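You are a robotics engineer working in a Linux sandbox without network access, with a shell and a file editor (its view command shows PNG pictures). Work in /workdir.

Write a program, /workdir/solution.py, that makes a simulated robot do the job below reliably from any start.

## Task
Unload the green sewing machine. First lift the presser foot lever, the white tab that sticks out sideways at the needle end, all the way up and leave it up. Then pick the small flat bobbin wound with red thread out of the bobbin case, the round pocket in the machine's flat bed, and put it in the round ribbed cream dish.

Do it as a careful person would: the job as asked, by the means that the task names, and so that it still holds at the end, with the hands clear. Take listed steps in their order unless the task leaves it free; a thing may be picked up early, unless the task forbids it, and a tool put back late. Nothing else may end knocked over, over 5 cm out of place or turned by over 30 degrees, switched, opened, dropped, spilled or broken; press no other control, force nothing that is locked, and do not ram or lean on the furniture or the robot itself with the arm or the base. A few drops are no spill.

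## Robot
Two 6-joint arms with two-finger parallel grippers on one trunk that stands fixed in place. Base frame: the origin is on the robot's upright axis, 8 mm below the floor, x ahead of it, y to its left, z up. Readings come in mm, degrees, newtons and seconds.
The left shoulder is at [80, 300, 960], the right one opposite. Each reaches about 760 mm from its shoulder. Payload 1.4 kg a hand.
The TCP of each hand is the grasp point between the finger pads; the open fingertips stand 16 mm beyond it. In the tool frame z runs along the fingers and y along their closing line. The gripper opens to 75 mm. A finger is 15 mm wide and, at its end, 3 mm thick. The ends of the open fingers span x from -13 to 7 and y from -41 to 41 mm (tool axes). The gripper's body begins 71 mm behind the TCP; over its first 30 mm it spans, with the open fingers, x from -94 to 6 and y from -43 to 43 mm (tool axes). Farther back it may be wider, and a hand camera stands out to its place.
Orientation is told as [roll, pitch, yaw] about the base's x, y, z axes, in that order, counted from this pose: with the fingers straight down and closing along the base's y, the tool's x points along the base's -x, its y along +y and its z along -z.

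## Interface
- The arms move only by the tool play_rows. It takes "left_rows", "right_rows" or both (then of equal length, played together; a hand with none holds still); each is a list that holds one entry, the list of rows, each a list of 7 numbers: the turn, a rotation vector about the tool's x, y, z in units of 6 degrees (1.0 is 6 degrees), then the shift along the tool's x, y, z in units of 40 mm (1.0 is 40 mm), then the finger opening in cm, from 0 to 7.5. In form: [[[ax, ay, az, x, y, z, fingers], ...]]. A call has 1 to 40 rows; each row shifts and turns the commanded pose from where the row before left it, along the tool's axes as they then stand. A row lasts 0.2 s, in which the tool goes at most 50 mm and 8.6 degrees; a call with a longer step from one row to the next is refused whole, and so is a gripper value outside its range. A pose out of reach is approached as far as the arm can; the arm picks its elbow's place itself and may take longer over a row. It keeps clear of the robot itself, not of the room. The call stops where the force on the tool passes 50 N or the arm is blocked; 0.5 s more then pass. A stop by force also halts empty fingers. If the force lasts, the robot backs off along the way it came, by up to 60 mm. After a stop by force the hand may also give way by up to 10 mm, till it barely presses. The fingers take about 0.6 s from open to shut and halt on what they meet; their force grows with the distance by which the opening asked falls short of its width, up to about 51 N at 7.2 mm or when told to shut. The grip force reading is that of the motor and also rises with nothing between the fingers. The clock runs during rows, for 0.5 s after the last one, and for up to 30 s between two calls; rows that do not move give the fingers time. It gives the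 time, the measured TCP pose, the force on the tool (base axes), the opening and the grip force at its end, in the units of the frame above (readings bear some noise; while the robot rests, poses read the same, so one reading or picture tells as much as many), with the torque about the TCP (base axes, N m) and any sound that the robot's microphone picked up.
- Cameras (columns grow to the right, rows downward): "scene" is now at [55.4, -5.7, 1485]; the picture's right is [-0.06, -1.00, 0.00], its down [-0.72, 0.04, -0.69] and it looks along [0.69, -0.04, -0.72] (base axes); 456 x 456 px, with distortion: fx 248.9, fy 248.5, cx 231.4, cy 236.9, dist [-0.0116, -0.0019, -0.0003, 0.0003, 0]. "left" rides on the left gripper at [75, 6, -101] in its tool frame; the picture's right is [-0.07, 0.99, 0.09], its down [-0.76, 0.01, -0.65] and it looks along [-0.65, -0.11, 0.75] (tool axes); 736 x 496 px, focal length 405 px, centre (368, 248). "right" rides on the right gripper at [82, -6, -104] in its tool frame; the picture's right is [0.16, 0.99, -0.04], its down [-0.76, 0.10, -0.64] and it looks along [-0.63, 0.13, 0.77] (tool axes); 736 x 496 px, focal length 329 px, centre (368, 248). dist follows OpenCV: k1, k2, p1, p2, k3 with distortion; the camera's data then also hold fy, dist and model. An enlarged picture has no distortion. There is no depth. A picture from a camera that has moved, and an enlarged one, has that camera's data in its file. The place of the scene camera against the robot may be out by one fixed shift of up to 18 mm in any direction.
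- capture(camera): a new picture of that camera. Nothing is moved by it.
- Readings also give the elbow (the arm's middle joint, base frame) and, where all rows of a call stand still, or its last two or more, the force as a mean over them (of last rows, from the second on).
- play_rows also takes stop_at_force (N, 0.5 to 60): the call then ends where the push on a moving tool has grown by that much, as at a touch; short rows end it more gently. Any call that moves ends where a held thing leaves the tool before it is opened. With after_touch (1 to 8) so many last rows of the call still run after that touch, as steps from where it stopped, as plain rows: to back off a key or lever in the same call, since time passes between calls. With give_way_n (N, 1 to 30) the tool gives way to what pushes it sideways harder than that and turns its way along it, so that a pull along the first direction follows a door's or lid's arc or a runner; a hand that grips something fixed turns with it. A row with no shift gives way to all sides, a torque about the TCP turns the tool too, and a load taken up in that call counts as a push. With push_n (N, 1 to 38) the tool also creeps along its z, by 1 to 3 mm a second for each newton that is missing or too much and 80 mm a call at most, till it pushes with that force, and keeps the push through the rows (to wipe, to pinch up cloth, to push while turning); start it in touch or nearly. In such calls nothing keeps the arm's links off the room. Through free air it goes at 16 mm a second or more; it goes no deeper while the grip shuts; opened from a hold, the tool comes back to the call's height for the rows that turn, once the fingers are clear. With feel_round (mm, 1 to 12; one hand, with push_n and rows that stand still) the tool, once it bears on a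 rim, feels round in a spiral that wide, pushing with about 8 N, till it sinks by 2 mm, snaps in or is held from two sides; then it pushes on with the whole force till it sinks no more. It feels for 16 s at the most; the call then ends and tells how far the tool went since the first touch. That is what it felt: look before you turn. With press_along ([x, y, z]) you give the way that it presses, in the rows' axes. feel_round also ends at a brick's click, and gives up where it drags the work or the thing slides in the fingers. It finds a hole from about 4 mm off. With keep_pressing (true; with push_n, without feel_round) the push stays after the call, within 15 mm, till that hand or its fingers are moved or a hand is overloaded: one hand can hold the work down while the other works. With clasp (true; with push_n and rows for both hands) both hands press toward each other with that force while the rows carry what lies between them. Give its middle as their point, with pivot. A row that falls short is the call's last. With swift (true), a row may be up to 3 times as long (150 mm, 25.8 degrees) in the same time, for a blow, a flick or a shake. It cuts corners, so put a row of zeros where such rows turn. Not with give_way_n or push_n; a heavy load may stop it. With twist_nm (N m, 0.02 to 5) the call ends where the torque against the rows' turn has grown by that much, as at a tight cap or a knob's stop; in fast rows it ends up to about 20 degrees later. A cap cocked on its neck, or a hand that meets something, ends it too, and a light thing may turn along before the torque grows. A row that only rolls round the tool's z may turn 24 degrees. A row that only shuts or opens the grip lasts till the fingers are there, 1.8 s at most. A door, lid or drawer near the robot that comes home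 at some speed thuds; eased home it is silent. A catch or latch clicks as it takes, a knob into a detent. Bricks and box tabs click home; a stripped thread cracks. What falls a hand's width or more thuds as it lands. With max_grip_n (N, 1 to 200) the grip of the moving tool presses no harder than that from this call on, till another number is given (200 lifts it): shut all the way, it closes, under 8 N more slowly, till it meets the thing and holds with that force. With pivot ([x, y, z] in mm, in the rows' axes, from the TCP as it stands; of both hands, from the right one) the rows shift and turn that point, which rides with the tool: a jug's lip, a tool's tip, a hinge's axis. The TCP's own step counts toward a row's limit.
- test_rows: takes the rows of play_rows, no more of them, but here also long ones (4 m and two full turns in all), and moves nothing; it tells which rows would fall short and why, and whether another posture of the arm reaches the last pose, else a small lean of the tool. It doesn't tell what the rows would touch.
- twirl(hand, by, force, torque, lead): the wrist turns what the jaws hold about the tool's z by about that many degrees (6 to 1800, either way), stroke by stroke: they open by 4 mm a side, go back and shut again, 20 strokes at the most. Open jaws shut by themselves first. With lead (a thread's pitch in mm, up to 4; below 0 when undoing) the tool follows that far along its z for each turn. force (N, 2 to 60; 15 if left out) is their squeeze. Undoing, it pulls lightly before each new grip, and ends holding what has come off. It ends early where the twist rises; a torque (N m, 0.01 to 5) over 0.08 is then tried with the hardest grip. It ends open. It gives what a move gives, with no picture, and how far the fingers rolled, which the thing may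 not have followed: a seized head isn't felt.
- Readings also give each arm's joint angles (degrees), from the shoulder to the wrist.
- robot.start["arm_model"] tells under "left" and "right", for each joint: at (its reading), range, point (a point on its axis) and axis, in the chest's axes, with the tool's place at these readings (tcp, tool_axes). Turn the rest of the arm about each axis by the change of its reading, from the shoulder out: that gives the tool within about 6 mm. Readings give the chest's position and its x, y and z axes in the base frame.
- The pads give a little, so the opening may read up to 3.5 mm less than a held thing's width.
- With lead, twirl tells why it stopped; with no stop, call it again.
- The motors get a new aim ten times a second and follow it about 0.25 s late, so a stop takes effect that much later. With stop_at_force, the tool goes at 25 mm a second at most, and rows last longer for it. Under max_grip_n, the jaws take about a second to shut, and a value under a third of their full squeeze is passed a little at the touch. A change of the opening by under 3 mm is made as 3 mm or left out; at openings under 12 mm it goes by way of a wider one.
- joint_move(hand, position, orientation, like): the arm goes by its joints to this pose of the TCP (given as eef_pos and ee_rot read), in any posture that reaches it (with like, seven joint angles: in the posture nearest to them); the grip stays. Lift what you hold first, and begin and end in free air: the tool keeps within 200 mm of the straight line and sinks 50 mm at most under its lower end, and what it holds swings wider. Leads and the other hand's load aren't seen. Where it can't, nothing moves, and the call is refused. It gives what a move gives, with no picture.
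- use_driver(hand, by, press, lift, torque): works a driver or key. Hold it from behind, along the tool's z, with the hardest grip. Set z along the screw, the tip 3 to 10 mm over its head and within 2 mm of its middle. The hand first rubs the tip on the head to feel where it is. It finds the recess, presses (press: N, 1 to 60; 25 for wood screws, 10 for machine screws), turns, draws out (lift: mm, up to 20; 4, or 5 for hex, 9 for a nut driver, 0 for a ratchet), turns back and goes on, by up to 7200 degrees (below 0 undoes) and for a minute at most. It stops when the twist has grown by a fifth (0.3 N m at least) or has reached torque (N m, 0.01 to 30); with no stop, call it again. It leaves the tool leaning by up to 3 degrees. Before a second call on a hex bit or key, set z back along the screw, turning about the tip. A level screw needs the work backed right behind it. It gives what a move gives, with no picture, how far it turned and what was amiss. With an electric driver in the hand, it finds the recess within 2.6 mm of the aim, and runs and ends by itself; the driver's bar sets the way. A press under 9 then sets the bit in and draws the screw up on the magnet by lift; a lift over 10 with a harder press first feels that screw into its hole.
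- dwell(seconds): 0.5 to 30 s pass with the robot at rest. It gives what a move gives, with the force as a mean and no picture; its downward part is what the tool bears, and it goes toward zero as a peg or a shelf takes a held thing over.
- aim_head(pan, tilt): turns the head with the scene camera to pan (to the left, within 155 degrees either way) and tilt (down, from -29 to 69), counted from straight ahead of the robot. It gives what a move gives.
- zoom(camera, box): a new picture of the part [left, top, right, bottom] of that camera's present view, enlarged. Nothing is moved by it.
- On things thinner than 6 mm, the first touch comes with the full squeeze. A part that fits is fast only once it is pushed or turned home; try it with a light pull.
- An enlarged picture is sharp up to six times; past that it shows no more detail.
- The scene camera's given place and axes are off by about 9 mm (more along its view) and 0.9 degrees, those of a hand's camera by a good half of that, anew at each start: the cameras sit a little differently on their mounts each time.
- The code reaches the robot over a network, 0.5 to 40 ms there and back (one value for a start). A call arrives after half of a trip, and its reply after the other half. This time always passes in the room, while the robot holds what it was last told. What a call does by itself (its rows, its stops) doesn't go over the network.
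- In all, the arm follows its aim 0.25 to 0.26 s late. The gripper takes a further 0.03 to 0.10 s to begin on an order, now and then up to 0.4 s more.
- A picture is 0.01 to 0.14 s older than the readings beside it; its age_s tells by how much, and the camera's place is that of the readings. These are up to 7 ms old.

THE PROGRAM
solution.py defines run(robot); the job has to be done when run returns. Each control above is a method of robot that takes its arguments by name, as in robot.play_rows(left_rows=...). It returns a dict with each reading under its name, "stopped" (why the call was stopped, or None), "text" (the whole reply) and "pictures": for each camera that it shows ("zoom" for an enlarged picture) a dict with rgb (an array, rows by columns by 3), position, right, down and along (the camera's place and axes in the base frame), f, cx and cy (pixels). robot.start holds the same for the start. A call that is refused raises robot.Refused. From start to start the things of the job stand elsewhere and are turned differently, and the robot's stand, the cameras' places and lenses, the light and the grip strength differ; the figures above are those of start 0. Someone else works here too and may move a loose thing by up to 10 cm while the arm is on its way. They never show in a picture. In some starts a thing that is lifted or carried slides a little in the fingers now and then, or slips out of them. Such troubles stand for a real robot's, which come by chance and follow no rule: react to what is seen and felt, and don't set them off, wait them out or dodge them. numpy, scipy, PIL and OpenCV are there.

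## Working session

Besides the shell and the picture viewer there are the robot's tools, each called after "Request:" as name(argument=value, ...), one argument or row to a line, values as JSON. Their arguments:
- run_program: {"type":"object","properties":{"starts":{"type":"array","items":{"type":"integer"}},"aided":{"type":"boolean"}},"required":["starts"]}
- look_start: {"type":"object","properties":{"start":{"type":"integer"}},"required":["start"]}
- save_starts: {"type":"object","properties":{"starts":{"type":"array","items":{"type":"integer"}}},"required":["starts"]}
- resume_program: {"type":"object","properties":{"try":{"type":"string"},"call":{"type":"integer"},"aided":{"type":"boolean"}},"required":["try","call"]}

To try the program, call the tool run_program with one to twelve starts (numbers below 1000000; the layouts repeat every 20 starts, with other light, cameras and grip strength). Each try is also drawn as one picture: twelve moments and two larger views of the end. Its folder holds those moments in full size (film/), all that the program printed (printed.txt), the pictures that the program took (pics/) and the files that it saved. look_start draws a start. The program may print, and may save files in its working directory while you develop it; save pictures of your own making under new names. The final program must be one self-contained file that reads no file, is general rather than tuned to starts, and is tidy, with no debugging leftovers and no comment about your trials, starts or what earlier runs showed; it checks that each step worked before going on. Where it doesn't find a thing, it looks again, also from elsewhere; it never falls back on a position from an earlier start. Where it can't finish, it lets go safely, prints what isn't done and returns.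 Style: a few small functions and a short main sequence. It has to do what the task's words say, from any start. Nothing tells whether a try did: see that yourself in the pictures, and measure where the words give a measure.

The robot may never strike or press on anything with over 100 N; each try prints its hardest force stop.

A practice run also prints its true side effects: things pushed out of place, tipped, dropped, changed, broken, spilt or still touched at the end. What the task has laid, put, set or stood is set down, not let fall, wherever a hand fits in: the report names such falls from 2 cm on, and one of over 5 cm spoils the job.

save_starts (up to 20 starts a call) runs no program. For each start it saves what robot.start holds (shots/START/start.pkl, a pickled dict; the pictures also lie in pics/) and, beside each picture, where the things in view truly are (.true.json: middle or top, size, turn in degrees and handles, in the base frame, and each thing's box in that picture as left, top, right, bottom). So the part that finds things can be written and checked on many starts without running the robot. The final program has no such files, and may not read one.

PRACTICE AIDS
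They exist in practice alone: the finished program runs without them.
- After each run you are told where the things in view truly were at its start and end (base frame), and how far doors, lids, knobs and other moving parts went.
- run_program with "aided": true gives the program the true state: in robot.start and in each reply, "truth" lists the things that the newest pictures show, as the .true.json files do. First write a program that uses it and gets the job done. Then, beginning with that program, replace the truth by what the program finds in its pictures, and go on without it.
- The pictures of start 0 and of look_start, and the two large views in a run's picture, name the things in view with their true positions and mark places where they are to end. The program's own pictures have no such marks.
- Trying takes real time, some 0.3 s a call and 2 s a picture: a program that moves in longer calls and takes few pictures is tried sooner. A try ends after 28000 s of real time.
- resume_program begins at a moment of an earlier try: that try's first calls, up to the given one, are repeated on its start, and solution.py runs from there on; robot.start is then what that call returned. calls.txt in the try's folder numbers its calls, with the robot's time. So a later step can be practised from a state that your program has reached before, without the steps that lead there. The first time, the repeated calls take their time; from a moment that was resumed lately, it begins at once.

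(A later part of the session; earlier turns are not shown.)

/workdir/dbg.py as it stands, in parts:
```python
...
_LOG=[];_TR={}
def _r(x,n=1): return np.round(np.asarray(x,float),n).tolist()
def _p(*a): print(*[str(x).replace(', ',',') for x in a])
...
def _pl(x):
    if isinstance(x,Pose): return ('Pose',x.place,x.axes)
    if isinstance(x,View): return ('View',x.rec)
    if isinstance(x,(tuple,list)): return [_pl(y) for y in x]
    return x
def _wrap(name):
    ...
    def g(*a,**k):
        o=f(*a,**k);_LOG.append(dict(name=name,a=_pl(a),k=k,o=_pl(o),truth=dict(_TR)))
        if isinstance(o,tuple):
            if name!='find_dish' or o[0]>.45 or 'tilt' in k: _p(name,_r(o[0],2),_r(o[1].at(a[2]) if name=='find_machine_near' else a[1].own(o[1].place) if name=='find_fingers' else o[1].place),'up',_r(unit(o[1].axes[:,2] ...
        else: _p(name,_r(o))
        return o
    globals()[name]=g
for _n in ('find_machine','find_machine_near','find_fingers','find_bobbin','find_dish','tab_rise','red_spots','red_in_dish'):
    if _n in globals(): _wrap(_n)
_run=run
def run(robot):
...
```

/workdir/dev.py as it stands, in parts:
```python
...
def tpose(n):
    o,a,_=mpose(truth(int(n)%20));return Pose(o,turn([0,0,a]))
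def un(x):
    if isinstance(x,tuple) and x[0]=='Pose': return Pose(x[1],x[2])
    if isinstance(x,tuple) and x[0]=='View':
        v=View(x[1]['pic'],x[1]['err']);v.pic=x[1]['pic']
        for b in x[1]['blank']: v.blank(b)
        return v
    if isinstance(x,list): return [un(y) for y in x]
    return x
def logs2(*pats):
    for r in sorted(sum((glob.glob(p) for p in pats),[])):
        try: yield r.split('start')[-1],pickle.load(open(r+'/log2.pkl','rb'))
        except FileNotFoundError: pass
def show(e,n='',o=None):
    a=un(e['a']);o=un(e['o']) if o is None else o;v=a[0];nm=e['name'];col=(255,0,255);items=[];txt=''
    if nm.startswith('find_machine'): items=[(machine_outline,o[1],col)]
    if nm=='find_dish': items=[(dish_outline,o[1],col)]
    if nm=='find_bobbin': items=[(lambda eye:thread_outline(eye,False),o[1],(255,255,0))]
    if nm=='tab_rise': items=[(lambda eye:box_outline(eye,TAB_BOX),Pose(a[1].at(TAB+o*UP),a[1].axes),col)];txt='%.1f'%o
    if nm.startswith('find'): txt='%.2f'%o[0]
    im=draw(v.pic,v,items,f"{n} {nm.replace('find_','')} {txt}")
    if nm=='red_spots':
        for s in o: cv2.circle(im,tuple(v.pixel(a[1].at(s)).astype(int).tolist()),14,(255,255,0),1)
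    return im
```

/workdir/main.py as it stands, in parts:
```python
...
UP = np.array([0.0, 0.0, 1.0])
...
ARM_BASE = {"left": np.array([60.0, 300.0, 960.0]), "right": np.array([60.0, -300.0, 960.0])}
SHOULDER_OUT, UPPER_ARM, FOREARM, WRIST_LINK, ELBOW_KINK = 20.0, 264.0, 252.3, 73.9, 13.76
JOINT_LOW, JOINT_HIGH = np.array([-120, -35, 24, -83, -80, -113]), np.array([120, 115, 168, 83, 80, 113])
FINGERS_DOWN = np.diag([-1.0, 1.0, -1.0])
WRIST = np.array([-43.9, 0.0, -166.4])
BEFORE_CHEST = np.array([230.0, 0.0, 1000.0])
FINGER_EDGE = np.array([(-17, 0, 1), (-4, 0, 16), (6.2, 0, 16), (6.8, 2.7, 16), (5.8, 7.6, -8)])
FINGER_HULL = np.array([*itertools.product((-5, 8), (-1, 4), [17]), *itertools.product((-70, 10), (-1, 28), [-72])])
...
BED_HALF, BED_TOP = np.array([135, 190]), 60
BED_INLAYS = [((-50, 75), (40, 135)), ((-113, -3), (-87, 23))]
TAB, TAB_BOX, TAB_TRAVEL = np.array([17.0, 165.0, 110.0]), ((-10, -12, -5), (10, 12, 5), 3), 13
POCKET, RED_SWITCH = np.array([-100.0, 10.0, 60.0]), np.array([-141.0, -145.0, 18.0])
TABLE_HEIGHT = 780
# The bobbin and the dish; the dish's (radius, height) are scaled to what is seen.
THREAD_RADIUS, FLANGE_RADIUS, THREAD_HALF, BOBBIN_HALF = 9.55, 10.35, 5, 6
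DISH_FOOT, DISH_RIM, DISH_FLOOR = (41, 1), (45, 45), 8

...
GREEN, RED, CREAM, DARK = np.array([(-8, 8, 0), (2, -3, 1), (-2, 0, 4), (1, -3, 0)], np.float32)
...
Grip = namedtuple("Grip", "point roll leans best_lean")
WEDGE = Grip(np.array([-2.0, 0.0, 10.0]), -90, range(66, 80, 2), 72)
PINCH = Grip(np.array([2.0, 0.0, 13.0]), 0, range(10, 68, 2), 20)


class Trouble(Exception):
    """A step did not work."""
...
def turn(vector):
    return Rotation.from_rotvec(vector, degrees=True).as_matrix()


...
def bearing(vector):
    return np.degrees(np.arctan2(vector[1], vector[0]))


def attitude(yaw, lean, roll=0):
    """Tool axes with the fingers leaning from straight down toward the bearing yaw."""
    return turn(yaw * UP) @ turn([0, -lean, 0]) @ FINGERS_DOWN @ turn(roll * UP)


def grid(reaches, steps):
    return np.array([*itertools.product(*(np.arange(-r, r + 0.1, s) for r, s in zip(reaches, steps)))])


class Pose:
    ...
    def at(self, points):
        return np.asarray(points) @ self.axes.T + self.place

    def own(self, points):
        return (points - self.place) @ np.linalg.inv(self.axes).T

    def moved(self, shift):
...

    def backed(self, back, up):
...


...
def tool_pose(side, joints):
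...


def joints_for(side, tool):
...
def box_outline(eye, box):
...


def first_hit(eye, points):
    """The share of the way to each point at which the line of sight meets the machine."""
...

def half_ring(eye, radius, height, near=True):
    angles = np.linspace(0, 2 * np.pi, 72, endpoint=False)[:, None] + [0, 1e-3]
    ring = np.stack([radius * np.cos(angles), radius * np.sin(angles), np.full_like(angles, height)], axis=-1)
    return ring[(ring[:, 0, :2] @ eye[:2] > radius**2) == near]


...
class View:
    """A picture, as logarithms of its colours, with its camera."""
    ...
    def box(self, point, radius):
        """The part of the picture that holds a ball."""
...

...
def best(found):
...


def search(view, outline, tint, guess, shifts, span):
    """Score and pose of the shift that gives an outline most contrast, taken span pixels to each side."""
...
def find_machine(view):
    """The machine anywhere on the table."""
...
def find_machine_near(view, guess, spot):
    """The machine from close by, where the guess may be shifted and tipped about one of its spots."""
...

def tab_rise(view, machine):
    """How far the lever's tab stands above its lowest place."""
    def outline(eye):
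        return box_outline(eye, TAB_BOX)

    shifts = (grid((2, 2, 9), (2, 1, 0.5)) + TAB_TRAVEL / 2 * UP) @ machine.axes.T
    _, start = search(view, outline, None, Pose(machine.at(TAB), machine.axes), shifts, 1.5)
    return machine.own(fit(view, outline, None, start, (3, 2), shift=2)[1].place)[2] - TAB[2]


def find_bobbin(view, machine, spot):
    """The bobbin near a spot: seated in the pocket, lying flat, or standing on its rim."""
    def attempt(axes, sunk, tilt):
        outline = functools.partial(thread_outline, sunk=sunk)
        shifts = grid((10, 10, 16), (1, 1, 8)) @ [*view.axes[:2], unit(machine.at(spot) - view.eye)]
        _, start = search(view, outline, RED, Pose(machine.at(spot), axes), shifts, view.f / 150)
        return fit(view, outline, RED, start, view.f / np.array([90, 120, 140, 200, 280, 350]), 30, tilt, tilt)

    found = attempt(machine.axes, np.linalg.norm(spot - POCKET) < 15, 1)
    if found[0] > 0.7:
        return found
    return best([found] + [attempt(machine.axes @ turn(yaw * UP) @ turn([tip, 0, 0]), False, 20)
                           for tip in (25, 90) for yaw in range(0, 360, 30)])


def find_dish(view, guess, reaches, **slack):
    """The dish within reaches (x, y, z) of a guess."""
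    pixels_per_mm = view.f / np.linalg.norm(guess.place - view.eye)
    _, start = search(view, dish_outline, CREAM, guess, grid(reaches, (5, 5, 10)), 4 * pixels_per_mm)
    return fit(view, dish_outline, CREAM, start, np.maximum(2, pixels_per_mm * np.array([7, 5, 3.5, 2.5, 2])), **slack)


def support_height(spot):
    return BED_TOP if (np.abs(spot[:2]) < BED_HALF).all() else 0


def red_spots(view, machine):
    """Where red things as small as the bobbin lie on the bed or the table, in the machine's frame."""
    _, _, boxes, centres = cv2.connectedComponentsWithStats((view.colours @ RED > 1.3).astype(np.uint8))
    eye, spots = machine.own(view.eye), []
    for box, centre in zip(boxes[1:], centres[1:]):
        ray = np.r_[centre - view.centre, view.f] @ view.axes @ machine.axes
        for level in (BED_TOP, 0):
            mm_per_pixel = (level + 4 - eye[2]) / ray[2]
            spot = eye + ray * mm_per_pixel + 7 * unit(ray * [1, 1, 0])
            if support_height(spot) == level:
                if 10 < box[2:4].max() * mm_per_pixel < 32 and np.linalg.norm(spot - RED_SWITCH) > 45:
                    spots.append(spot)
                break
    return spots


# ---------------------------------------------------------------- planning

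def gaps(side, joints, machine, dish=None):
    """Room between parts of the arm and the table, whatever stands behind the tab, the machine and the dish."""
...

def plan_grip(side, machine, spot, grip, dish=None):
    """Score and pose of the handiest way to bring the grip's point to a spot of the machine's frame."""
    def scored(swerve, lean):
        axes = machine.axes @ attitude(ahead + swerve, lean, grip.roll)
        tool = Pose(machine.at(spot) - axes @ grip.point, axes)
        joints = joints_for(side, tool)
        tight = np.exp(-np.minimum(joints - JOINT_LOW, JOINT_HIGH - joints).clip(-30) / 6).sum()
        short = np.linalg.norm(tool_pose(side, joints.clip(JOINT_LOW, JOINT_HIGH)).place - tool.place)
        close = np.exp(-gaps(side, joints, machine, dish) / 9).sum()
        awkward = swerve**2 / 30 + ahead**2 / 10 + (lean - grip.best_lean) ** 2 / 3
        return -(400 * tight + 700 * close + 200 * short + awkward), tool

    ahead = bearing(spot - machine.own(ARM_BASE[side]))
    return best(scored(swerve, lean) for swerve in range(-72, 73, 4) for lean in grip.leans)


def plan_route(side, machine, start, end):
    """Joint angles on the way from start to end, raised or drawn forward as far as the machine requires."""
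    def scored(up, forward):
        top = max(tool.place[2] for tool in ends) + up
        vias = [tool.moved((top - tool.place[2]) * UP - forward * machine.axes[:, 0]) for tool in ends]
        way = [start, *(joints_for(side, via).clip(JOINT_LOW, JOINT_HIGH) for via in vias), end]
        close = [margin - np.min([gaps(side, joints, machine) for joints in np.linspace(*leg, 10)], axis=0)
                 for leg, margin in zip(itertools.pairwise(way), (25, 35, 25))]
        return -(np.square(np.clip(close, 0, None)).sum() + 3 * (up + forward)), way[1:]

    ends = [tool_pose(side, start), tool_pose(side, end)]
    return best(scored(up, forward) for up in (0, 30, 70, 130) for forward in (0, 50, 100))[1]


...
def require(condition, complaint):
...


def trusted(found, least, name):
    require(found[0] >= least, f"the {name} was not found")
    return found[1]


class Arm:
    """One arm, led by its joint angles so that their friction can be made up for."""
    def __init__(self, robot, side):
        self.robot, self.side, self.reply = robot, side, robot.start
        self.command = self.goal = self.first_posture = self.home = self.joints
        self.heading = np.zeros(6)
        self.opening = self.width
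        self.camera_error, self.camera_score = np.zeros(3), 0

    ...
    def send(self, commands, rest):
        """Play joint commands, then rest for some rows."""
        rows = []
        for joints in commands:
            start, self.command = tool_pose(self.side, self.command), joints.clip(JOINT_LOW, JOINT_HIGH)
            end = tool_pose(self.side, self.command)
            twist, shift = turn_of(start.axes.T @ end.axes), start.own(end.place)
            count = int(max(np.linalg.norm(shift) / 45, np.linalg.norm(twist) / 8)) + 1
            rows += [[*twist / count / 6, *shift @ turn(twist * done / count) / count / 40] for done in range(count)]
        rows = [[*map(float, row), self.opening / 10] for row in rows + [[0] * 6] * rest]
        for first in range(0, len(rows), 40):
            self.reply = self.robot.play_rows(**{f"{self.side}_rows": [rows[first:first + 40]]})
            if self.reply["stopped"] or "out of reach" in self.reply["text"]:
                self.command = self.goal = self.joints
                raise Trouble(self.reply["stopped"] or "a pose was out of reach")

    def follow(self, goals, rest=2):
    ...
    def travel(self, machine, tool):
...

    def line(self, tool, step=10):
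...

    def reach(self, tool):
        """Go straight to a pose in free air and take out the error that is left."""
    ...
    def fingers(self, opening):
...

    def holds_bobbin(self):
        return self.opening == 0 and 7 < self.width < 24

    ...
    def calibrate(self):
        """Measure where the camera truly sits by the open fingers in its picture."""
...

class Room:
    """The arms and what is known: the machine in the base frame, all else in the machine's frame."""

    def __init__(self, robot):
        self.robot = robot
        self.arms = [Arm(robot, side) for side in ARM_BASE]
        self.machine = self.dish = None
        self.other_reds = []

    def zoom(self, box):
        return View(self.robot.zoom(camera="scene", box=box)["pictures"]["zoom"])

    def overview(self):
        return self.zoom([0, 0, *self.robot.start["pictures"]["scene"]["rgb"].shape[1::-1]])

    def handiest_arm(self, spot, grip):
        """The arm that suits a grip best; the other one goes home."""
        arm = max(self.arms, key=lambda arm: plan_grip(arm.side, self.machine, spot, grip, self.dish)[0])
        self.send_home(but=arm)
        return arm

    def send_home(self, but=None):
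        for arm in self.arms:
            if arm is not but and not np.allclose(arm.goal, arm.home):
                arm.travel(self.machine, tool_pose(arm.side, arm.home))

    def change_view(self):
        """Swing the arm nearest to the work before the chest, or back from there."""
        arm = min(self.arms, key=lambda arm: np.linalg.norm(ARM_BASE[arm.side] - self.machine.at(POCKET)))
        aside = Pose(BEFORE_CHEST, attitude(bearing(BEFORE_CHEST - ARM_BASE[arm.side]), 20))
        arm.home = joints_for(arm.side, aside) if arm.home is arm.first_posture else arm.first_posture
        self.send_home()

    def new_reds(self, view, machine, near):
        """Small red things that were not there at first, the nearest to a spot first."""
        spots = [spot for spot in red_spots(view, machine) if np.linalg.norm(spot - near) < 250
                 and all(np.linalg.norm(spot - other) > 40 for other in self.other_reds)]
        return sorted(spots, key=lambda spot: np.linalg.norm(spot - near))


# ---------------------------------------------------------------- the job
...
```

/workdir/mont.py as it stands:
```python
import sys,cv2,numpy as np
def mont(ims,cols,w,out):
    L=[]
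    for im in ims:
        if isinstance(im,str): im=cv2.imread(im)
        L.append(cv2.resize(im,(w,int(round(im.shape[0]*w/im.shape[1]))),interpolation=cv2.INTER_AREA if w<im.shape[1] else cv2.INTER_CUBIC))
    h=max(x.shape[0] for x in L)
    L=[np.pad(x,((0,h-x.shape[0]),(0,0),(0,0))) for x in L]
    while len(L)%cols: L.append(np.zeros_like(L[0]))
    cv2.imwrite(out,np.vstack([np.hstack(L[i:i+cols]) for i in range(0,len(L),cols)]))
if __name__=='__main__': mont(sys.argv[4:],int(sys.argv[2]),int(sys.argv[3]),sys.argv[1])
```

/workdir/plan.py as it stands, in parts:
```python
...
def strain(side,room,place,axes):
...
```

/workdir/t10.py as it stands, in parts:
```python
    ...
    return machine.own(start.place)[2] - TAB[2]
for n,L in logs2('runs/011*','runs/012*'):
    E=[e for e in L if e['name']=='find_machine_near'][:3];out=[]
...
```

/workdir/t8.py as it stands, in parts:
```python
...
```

```bash
cd /workdir && cp main.py main_v1.py && python - <<'E'
s=open('main.py').read()
def rep(a,b):
    global s
    assert s.count(a)==1,(s.count(a),a)
    s=s.replace(a,b)
def between(a,b,new):
    global s
    i=s.index(a);j=s.index(b,i) if b else len(s)
    s=s[:i]+new+s[j:]
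rep("BEFORE_CHEST = np.array([230.0, 0.0, 1000.0])\n",'DRAWN_BACK = {"left": np.array([20.0, -13, 134, 50, 0, 0]), "right": np.array([-20.0, -13, 134, 50, 0, 0])}\n')
rep("np.array([120, 115, 168, 83, 80, 113])","np.array([120, 115, 170, 83, 80, 113])")
rep("TAB, TAB_BOX, TAB_TRAVEL = np.array([17.0, 165.0, 110.0]), ((-10, -12, -5), (10, 12, 5), 3), 13\n",
"TAB, TAB_TRAVEL = np.array([17.0, 165.0, 110.0]), 13\nLEVER = [((-10, -12, -5), (10, 12, 5), 3), ((-3, -45, -3), (3, -10, 3), 2.5)]\n")
rep("THREAD_RADIUS, FLANGE_RADIUS, THREAD_HALF, BOBBIN_HALF = 9.55, 10.35, 5, 6\nDISH_FOOT, DISH_RIM, DISH_FLOOR = (41, 1), (45, 45), 8",
"THREAD_RADIUS, FLANGE_RADIUS, THREAD_HALF = 9.55, 10.35, 5\nDISH_FOOT, DISH_RIM, SET_DOWN_HEIGHT = (41, 1), (45, 45), 18")
rep("range(10, 68, 2), 20)\n","range(10, 68, 2), 20)\nPEEK = Grip(np.array([-10.0, 0.0, 110.0]), 0, range(0, 68, 4), 4)\n")
between("def tab_rise","def find_bobbin",'''def lever_rise(view, machine):
    """How far the lever stands above its lowest place."""
    shifts = (grid((0, 2, 10), (1, 1, 0.5)) + TAB_TRAVEL / 2 * UP) @ machine.axes.T
    _, lever = search(view, lever_outline, None, Pose(machine.at(TAB), machine.axes), shifts, 1.5)
    return machine.own(lever.place)[2] - TAB[2]


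''')
rep("def half_ring(",'''def lever_outline(eye):
    return np.concatenate([box_outline(eye, box) for box in LEVER])


def half_ring(''')
between("def support_height","# ---------------------------------------------------------------- planning",'''def red_patches(view):
    """For each red patch its line of sight, as long as the focal length, and its width in pixels."""
    redness = view.colours @ RED
    _, _, boxes, centres = cv2.connectedComponentsWithStats(np.uint8(redness > np.nanpercentile(redness, 80) + 0.5))
    return [(np.r_[centre - view.centre, view.f] @ view.axes, box[2:4].max()) for box, centre in zip(boxes[1:], centres[1:])]


def reds_at_height(view, frame, height):
    """Red things as small as the bobbin, taken to lie at a height in some frame; gives their places in it."""
    eye, spots = frame.own(view.eye), []
    for ray, width in red_patches(view):
        ray = frame.own(view.eye + ray) - eye
        mm_per_pixel = (height - eye[2]) / ray[2]
        if 6 < width * mm_per_pixel < 32:
            spots.append(eye + ray * mm_per_pixel)
    return spots


def red_in_dish(view, dish):
    return any(np.hypot(*spot[:2]) < DISH_FOOT[0] for spot in reds_at_height(view, dish, DISH_RIM[1]))


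def resting(spot):
    """Where the bobbin would lie on the bed or the table under a spot."""
    return np.r_[spot[:2], THREAD_HALF + BED_TOP * (np.abs(spot[:2]) < BED_HALF).all()]


def red_spots(view, machine):
    """Where small red things lie on the bed or the table, in the machine's frame."""
    spots = [spot for level in (BED_TOP, 0) for spot in reds_at_height(view, machine, level + THREAD_HALF)]
    return [spot for spot in spots if np.allclose(spot, resting(spot)) and np.linalg.norm(spot - RED_SWITCH) > 35
            and first_hit(machine.own(view.eye), spot[None])[0] > 1]


def red_near(view, point):
    """The place nearest to a point that lies in line with a small red thing."""
    scaled = [(ray, width, ray @ (point - view.eye) / (ray @ ray)) for ray, width in red_patches(view)]
    places = [view.eye + ray * scale for ray, width, scale in scaled if 8 < width * scale < 32]
    return min((place for place in places if np.linalg.norm(place - point) < 50),
               key=lambda place: np.linalg.norm(place - point), default=point)


''')
between("def plan_grip","def plan_route",'''def strain(side, tool):
    """How near a pose brings the joints to their ends, or past them."""
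    joints = joints_for(side, tool)
    tight = np.exp(-np.minimum(joints - JOINT_LOW, JOINT_HIGH - joints).clip(-30) / 6).sum()
    return 2 * tight + np.linalg.norm(tool_pose(side, joints.clip(JOINT_LOW, JOINT_HIGH)).place - tool.place)


def plan_grip(side, machine, spot, grip, dish=None):
    """Score and pose of the handiest way to bring the grip's point to a spot of the machine's frame."""
    def scored(swerve, lean):
        axes = machine.axes @ attitude(ahead + swerve, lean, grip.roll)
        tool = Pose(machine.at(spot) - axes @ grip.point, axes)
        close = np.exp(-gaps(side, joints_for(side, tool), machine, dish) / 9).sum()
        awkward = swerve**2 / 30 + ahead**2 / 10 + (lean - grip.best_lean) ** 2 / 3
        return -(200 * max(strain(side, tool), strain(side, tool.backed(40, 0))) + 700 * close + awkward), tool

    ahead = bearing(spot - machine.own(ARM_BASE[side]))
    return best(scored(swerve, lean) for swerve in range(-72, 73, 4) for lean in grip.leans)


''')
rep("self.command = self.goal = self.first_posture = self.home = self.joints\n","self.command = self.goal = self.joints\n        self.homes = [self.joints, DRAWN_BACK[side]]\n")
rep("7 < self.width < 24","7 < self.width < 26")
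between("class Room:",None,'''class Room:
    """The arms and what is known: the machine in the base frame, all else in the machine's frame."""

    def __init__(self, robot):
        self.robot = robot
        self.arms = [Arm(robot, side) for side in ARM_BASE]
        self.machine = self.dish = self.other_reds = None
        self.bobbin = self.taken_from = POCKET

    def zoom(self, box):
        return View(self.robot.zoom(camera="scene", box=box)["pictures"]["zoom"])

    def overview(self):
        return self.zoom([0, 0, *self.robot.start["pictures"]["scene"]["rgb"].shape[1::-1]])

    def dish_by(self, machine):
        return Pose(machine.at(self.dish.place), machine.axes @ self.dish.axes)

    def carrier(self):
        return next((arm for arm in self.arms if arm.holds_bobbin()), None)

    def handiest_arm(self, spot, grip):
        """The arm that suits a grip best, and its pose for it; the other one goes home."""
        _, tool, arm = best((*plan_grip(arm.side, self.machine, spot, grip, self.dish), arm) for arm in self.arms)
        self.send_home(but=arm)
        return arm, tool

    def send_home(self, but=None):
        for arm in self.arms:
            if arm is not but and not np.allclose(arm.goal, arm.homes[0], atol=0.1):
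                arm.follow(plan_route(arm.side, self.machine, arm.goal, arm.homes[0]) if self.machine else arm.homes[:1])

    def change_view(self):
        """Draw the arms back out of the head camera's way, or bring them forward again."""
        for arm in self.arms:
            arm.homes.reverse()
        self.send_home()


# ---------------------------------------------------------------- looking round

def locate_dish(room, overview):
    """Note the dish's place if the head camera sees it."""
    machine = room.machine
    wide = room.zoom(overview.box(machine.at([-200, 100, 0]), 400))
    starts = [find_dish(wide, Pose(machine.at(tile), machine.axes), (110, 110, 0), shift=(30, 30, 1), stretch=6)
              for tile in grid((160, 400, 0), (160, 160, 1)) + [-160, 100, 0]]
    for _, start in sorted(starts, key=lambda scored: -scored[0])[:2]:
        score, dish = find_dish(room.zoom(overview.box(start.place, 90)), Pose(start.place, machine.axes),
                                (15, 15, 0), shift=(30, 30, 1), stretch=8)
        if score > 0.6:
            room.dish = Pose(machine.own(dish.place), machine.axes.T @ dish.axes)
            return True
    return False


def survey(room):
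    """Find the machine and the dish with the head camera, moving the arms and the head if they are hidden."""
    room.send_home()
    pan, tilt = room.robot.start["head pan, tilt"]
    for least, next_pan in ((0.8, 0), (0.6, 30), (0.6, -30), (0.5, 0), (0.5, 0)):
        overview = room.overview()
        rough = find_machine(overview)[1]
        view = room.zoom(overview.box(rough.at(110 * UP), 290))
        score, machine = fit(view, machine_outline, GREEN, rough, (10, 6, 4, 3), tilt=1, spin=5)
        if score > (0.5 if room.machine else least):
            room.machine = Pose(machine.place, turn(bearing(machine.axes[:, 0]) * UP))
            if locate_dish(room, overview):
                return
        room.change_view()
        room.robot.aim_head(pan=pan + next_pan, tilt=tilt)
    raise Trouble(f"the {'dish' if room.machine else 'sewing machine'} was not found")


def head_look(room, spot):
    """A picture of a spot from the head, with the poses of the machine and the dish in it."""
    return room.zoom(room.overview().box(room.machine.at(spot), 280)), room.machine, room.dish_by(room.machine)


def hand_look(room, spot):
    """A picture of a spot from a hand above it, with the poses of the machine and the dish (or None) in it."""
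    arm, tool = room.handiest_arm(spot, PEEK)
    arm.opening = 60
    arm.travel(room.machine, tool.backed(40, 0))
    view = arm.look()
    machine = otherwise(find_machine_near(view, room.machine, spot), 0.6, room.machine)
    return view, machine, otherwise(find_dish(view, room.dish_by(machine), (50, 50, 30), tilt=4), 0.55, None)


def seek_bobbin(room):
    """Where the bobbin lies, sought from one viewpoint after another; None if it is in the dish."""
    if room.other_reds is None:
        view, machine, _ = head_look(room, POCKET)
        room.other_reds = [spot for spot in red_spots(view, machine) if np.linalg.norm(spot - POCKET) > 130]
        return POCKET
    places = [room.bobbin, resting(room.dish.place), POCKET]
    for look, place in itertools.product((head_look, hand_look), places):
        view, machine, dish = look(room, place)
        if dish and red_in_dish(view, dish):
            return None
        spots = [spot for spot in red_spots(view, machine) if np.linalg.norm(spot - place) < 250
                 and all(np.linalg.norm(spot - other) > 50 for other in room.other_reds)]
        if spots:
            return min(spots, key=lambda spot: np.linalg.norm(spot - room.bobbin))
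    room.change_view()
    raise Trouble("the bobbin was not found")


# ---------------------------------------------------------------- the job

def spread_under_tab(arm):
    """Open the fingers little by little, one on the bed and one under the tab; tells whether the lever clicked."""
    clicked = False
    for opening in range(22, 60, 4):
        arm.fingers(opening)
        clicked = clicked or "click" in str(arm.reply.get("heard"))
        if opening - arm.width > (1.5 if clicked else 7):
            break
    return clicked


def lift_lever(room):
    under_tab = TAB - 25 * UP
    arm, wedge = room.handiest_arm(under_tab, WEDGE)
    arm.opening = 46
    arm.travel(room.machine, wedge.backed(85, 22))
    arm.calibrate()
    machine = trusted(find_machine_near(arm.look(), room.machine, TAB), 0.55, "needle end")
    wedge = plan_grip(arm.side, machine, under_tab, WEDGE, room.dish)[1]
    try:
        arm.opening = 0
        arm.reach(wedge.backed(40, 0))
        before = machine.at(TAB)
        machine = trusted(find_machine_near(arm.look(), machine, TAB), 0.55, "needle end")
        require(np.linalg.norm(machine.at(TAB) - before) < 15, "two looks at the lever disagree")
        wedge = wedge.moved(machine.at(TAB) - before)
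        arm.reach(wedge)
        clicked = spread_under_tab(arm)
    finally:
        arm.fingers(14)
        arm.line(wedge.backed(70, 5))
    view = arm.look()
    rise = lever_rise(view, trusted(find_machine_near(view, machine, TAB), 0.55, "needle end"))
    require(rise > (2 if clicked else TAB_TRAVEL - 2.5), "the lever is not all the way up")


def pick_bobbin(room, spot):
    """Set the fingertips down beside the bobbin, pinch it and lift it; gives the arm that holds it."""
    arm, pinch = room.handiest_arm(spot, PINCH)
    arm.opening = 40
    arm.travel(room.machine, pinch.backed(45, 35))
    arm.calibrate()
    view = arm.look()
    machine = otherwise(find_machine_near(view, room.machine, spot), 0.6, room.machine)
    spot = machine.own(red_near(view, machine.at(spot)))
    bobbin = trusted(find_bobbin(arm.look(machine.at(spot), 35), machine, spot), 0.4, "bobbin")
    spot = room.bobbin = room.taken_from = machine.own(bobbin.place)
    room.machine = room.machine.moved(bobbin.place - room.machine.at(spot))
    pinch = plan_grip(arm.side, machine, spot, PINCH, room.dish)[1]
    try:
        arm.reach(pinch.backed(0, 22))
        bobbin = trusted(find_bobbin(arm.look(bobbin.place, 30), machine, spot), 0.4, "bobbin")
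        pinch = pinch.moved(bobbin.place - machine.at(spot))
        arm.reach(pinch.backed(0, 12))
        arm.line(pinch, step=4)
        arm.fingers(0)
    finally:
        arm.line(pinch.backed(0, 35), step=8)
    require(arm.holds_bobbin(), "the bobbin is not in the fingers")
    return arm


def carry_to_dish(room, arm):
    """Bring the bobbin over the dish, following it if it is moved; gives the dish and the pose to let go in."""
    dish = room.dish_by(room.machine)
    for look in range(4):
        release = plan_grip(arm.side, room.machine, room.machine.own(dish.place) + SET_DOWN_HEIGHT * UP, PINCH)[1]
        if look == 0:
            arm.travel(room.machine, release.backed(40, 45))
        else:
            arm.reach(release.backed(0, 58))
        require(arm.holds_bobbin(), "the bobbin is not in the fingers")
        before, dish = dish, trusted(find_dish(arm.look(), dish, (130, 130, 30), tilt=3, stretch=1), 0.55, "dish")
        if look > 0 and np.linalg.norm(dish.place - before.place) < 12:
            return dish, release.moved(dish.place - before.place)
    raise Trouble("the looks at the dish disagree")


def set_down(arm, release):
    try:
        arm.reach(release.backed(0, 15))
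        arm.line(release, step=5)
        arm.fingers(30)
    finally:
        arm.line(release.backed(0, 70), step=15)


def move_bobbin(room):
    arm = room.carrier()
    if not arm:
        spot = seek_bobbin(room)
        if spot is None:
            return
        arm = pick_bobbin(room, spot)
    try:
        dish, release = carry_to_dish(room, arm)
        set_down(arm, release)
    finally:
        room.bobbin = resting(room.machine.own(arm.tool.place))
    arm.travel(room.machine, plan_grip(arm.side, room.machine, room.machine.own(dish.place) + 10 * UP, PEEK)[1])
    view = arm.look()
    dish = trusted(find_dish(view, dish, (30, 30, 10), tilt=3, stretch=1), 0.55, "dish")
    require(red_in_dish(view, dish), "the bobbin is not seen in the dish")


def persist(room, step, tries):
    """Try a step until it works, each time after a new look round; tells whether it did."""
    for _ in range(tries):
        try:
            survey(room)
            step(room)
            return True
        except (Trouble, room.robot.Refused) as trouble:
            print("Trouble:", trouble)
    return False


def withdraw(room):
    """Put the bobbin back where it was taken if it is still held, and take the hands away."""
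    try:
        arm = room.carrier()
        if arm:
            release = plan_grip(arm.side, room.machine, room.taken_from + 8 * UP, PINCH, room.dish)[1]
            arm.travel(room.machine, release.backed(0, 60))
            set_down(arm, release)
        room.send_home()
    except (Trouble, room.robot.Refused) as trouble:
        print("The hands are not clear:", trouble)


def run(robot):
    room = Room(robot)
    if not persist(room, lift_lever, 4):
        print("Not done: the lever is not up, and the bobbin is still in the machine.")
    elif not persist(room, move_bobbin, 8):
        print("Not done: the lever is up, but the bobbin is not in the dish.")
    withdraw(room)
''')
rep('''def trusted(found, least, name):''','''def otherwise(found, least, fallback):
    return found[1] if found[0] >= least else fallback


def trusted(found, least, name):''')
open('main.py','w').write(s)
d=open('dbg.py').read()
d=d.replace("'tab_rise','red_spots','red_in_dish'","'lever_rise','red_spots','red_in_dish','red_near'")
d=d.replace("if name!='find_dish' or o[0]>.45 or 'tilt' in k:","if name!='find_dish' or k.get('stretch')==8 or 'tilt' in k:")
d=d.replace("_run=run","""_fit=fit
def fit(*a,**k):
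    o=_fit(*a,**k)
    if k==dict(tilt=1,spin=5): _p('scene fit',_r(o[0],2),_r(o[1].place));_LOG.append(dict(name='find_machine_zoom',a=_pl(a[:1]),k=k,o=_pl(o)))
    return o
_run=run""")
open('dbg.py','w').write(d)
d=open('dev.py').read()
d=d.replace("if nm=='tab_rise': items=[(lambda eye:box_outline(eye,TAB_BOX),","if nm=='red_in_dish': items=[(dish_outline,a[1],col)];txt=str(o)\n    if nm in('tab_rise','lever_rise'): items=[(lever_outline,")
open('dev.py','w').write(d)
E
cat > t9.py <<'E'
exec(open('dev.py').read())
np.set_printoptions(precision=0)
for n,L in logs2('runs/011*','runs/012*'):
    E=[e for e in L if e['name']=='red_spots'];out=[]
    for i,e in enumerate(E):
        v,m=un(e['a'])
        if v.eye[2]>1300: out.append(str([s.astype(int).tolist() for s in red_spots(v,m)]).replace(' ',''))
        else: out.append('H'+str(m.own(red_near(v,m.at(POCKET)))))
    D=[e for e in L if e['name']=='find_dish' and 'tilt' in e['k']]
    print(n,*out,[int(red_in_dish(un(e['a'])[0],un(e['o'])[1])) for e in D])
E
python t9.py; python t8.py
```

```text
30 H[-101.   13.   56.] [0, 1, 1]
31 H[-101.   11.   57.] [1, 1, 1]
35 H[-101.    9.   58.] [0, 0, 0]
32 [[-111,15,65]] [[-112,15,65],[-477,-30,5]] [[-112,15,65]] [[-112,15,65],[-477,-30,5]] []
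33 [[-106,20,65]] [[-106,20,65],[-236,-349,5]] H[-100.   15.   56.] [] [[-240,-340,5]] [1, 1, 1]
34 [[-108,18,65]] [[-109,18,65],[-149,-304,5],[-236,-348,5]] H[-100.   10.   59.] [[-250,135,5]] [[-168,-288,5],[-252,-331,5],[-250,136,5]] [1, 1, 1]
36 [[-107,20,65],[-156,-284,5]] [[-108,20,65],[-332,-252,5],[-338,-240,5]] [] [[-107,20,65],[-331,-251,5]] []
37 [[-106,20,65]] [[-107,20,65],[-232,-340,5]] [] [[-106,20,65],[-232,-340,5]] []
38 [[-107,19,65]] [[-108,19,65]] H[-102.   11.   56.] [] [[-107,19,65]] []
39 [[-113,13,65]] [[-113,13,65]] H[-101.    8.   58.] [[-111,13,65]] [[-111,13,65]] []
40 [[-109,12,65]] [[-109,12,64]] H[-102.    9.   57.] [[-108,12,65]] [[-109,12,65]] []
41 [[-108,17,65],[-153,-290,5]] [[-108,17,65],[-152,-294,5]] H[-101.   14.   56.] [] [[-168,-285,5]] [1, 1, 1]
43 [[-113,11,65]] [[-113,11,65],[-333,262,5]] H[-102.   10.   57.] [[-261,102,5],[-355,-20,5]] [[-262,103,5],[-356,272,5]] [1, 1, 1]
47 [[-109,22,65]] [[-110,22,64],[-152,-302,5],[-238,-342,5]] H[-100.   12.   60.] [[-108,22,65]] [[-109,22,64],[-152,-303,5],[-239,-342,5]] []
49 [[-107,20,65]] [[-108,20,65],[-238,-336,5]] H[-101.   10.   59.] [[-270,366,5]] [[-241,-320,5]] [0, 1, 1]
 0 | l (-12,76) [88,24,-7,11,-92] sh1,0 g0 | r (11,38) [63,40,37,0,0] sh0,0 g40 | r (20,20) [50,69,39,0,0] sh0,0 g70
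 1 | l (-35,66) [21,155,-60,27,-103] sh0,0 g27 pl151 | l (-87,22) [50,63,44,-3,7] sh0,0 g23 | l (-95,20) [40,92,27,0,0] sh0,0 g62
 2 | l (-39,66) [20,158,-61,27,-103] sh0,0 g19 pl147 | l (-91,20) [52,59,48,-2,7] sh0,0 g27 | l (-100,20) [42,87,29,0,0] sh0,0 g72
 3 | l (-6,72) [82,31,-5,10,-93] sh0,0 g6 | r (14,38) [62,43,36,-2,3] sh0,0 g38 | r (30,20) [56,58,44,0,0] sh0,0 g68
 4 | r (-32,66) [52,86,-22,-23,-78] sh0,0 g27 pl173 | r (-18,34) [59,46,41,9,-14] sh0,0 g28 | r (-27,20) [32,102,25,0,0] sh0,0 g61
 5 | r (-32,66) [72,47,-3,-22,-79] sh0,0 g27 pl188 | r (-32,48) [68,38,25,0,0] sh0,0 g48 | r (-15,20) [34,100,25,0,0] sh0,0 g77
 6 | l (-40,68) [29,134,-49,26,-101] sh0,0 g20 pl129 | l (-64,38) [63,40,39,11,-14] sh0,0 g21 | l (-95,20) [30,105,24,0,0] sh0,0 g77
 7 | r (-26,66) [74,42,-2,-12,-84] sh0,0 g22 pl117 | r (-9,60) [71,38,13,25,-15] sh0,0 g21 | r (-33,20) [51,69,39,0,0] sh0,0 g77
 8 | r (-31,66) [73,46,-2,-26,-77] sh0,0 g26 pl166 | r (-27,42) [67,38,32,0,0] sh0,0 g39 | r (-15,20) [39,92,27,0,0] sh0,0 g75
 9 | r (-31,66) [72,45,-3,-17,-81] sh0,0 g26 pl164 | r (-34,52) [71,33,22,0,0] sh0,0 g48 | r (-8,20) [28,107,23,0,0] sh0,0 g77
10 | l (-41,68) [26,142,-53,26,-101] sh0,0 g18 pl90 | l (-78,32) [59,46,42,2,-3] sh0,0 g19 | l (-97,20) [40,88,31,0,0] sh0,0 g72
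11 | r (-22,66) [75,42,-2,-17,-81] sh0,0 g18 pl128 | r (-25,46) [68,38,27,0,0] sh0,0 g48 | r (0,20) [36,96,26,0,0] sh0,0 g77
12 | l (-31,66) [63,66,-15,-8,-86] sh0,0 g26 | l (-27,56) [71,37,16,15,-11] sh0,0 g16 | l (-47,26) [62,50,41,0,0] sh0,0 g65
13 | l (-38,66) [19,158,-60,27,-103] sh0,0 g22 pl191 | l (-89,20) [50,61,47,-2,7] sh0,0 g26 | l (-106,20) [12,134,12,0,0] sh0,0 g77
14 | r (-1,66) [80,33,0,0,-90] sh0,0 g16 pl197 | r (-8,50) [69,39,22,10,-9] sh0,0 g38 | r (-12,20) [56,61,41,0,0] sh0,0 g63
15 | l (-10,66) [79,31,2,10,-94] sh0,0 g16 | r (13,42) [67,35,34,0,0] sh0,0 g47 | r (37,32) [68,39,39,0,0] sh0,0 g51
16 | l (-35,66) [18,164,-63,34,-107] sh0,7 g26 pl135 | l (-92,18) [46,70,45,-2,7] sh0,0 g28 | l (-106,20) [23,120,15,0,0] sh0,0 g73
17 | r (-28,66) [75,41,-2,-12,-84] sh0,0 g23 pl166 | r (-36,56) [73,32,17,0,0] sh0,0 g38 | r (-25,20) [46,78,34,0,0] sh0,0 g73
18 | r (-25,66) [75,43,-2,-22,-79] sh0,0 g21 pl146 | r (-25,44) [66,40,28,0,0] sh0,0 g44 | r (-1,20) [35,100,24,0,0] sh0,0 g77
19 | l (-12,66) [79,32,2,10,-94] sh0,0 g16 | r (10,42) [66,37,34,0,0] sh0,0 g48 | r (27,22) [60,52,45,0,0] sh0,0 g73
1.9127912521362305 {'name': 'potted money plant', 'centre': [363.0, 573.0, 912.0], 'size': [152.0, 176.0, 251.0], 'yaw': 47.0, 'tilt': 0, 'foot_top_z': [787.0, 1038.0], 'box': [100, 186, 143, 217]}
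```

```bash
cd /workdir && cat main.py dbg.py > solution.py; cat > sm.sh <<'E'
for r in "$@"; do echo -n "${r##*start}: "; grep -vE '^$' $r/printed.txt | grep -E "^[a-zA-Z]|heard|force|left the|blocked" | sed -E 's/^find_([a-z_]+) ([0-9.]+) .*/\1 \2/; s/^scene fit ([0-9.]+).*/S \1/; s/^red_(spots|near).*//; s/^machine [0-9.]+//; s/machine_near/m/; s/^fingers/f/; s/^bobbin/b/; s/^dish/d/; s/^ *(#[0-9]+) .* w /\1 w/; s/ 0\././' | grep -v '^$' | cut -c1-110 | tr '\n' ' '; echo; done
E
python - <<'E'
exec(open('/workdir/dev.py').read())
for n in (0,3):
    m=tpose(n);s,w=plan_grip('left',m,TAB-25*UP,WEDGE);print(s,gaps('left',joints_for('left',w),m))
E
```

```text
-2288.973281173038 [ 25.1  -1.8  43.7   0.9  79.3  60.9  33.1  44.1  33.8  46.3  98.4  94.4 113.8]
-1399.468684073318 [ 22.4  -1.3  35.1   7.3  83.4  59.6  40.8  52.1  34.7  47.9  89.9  95.7 134.8]
```

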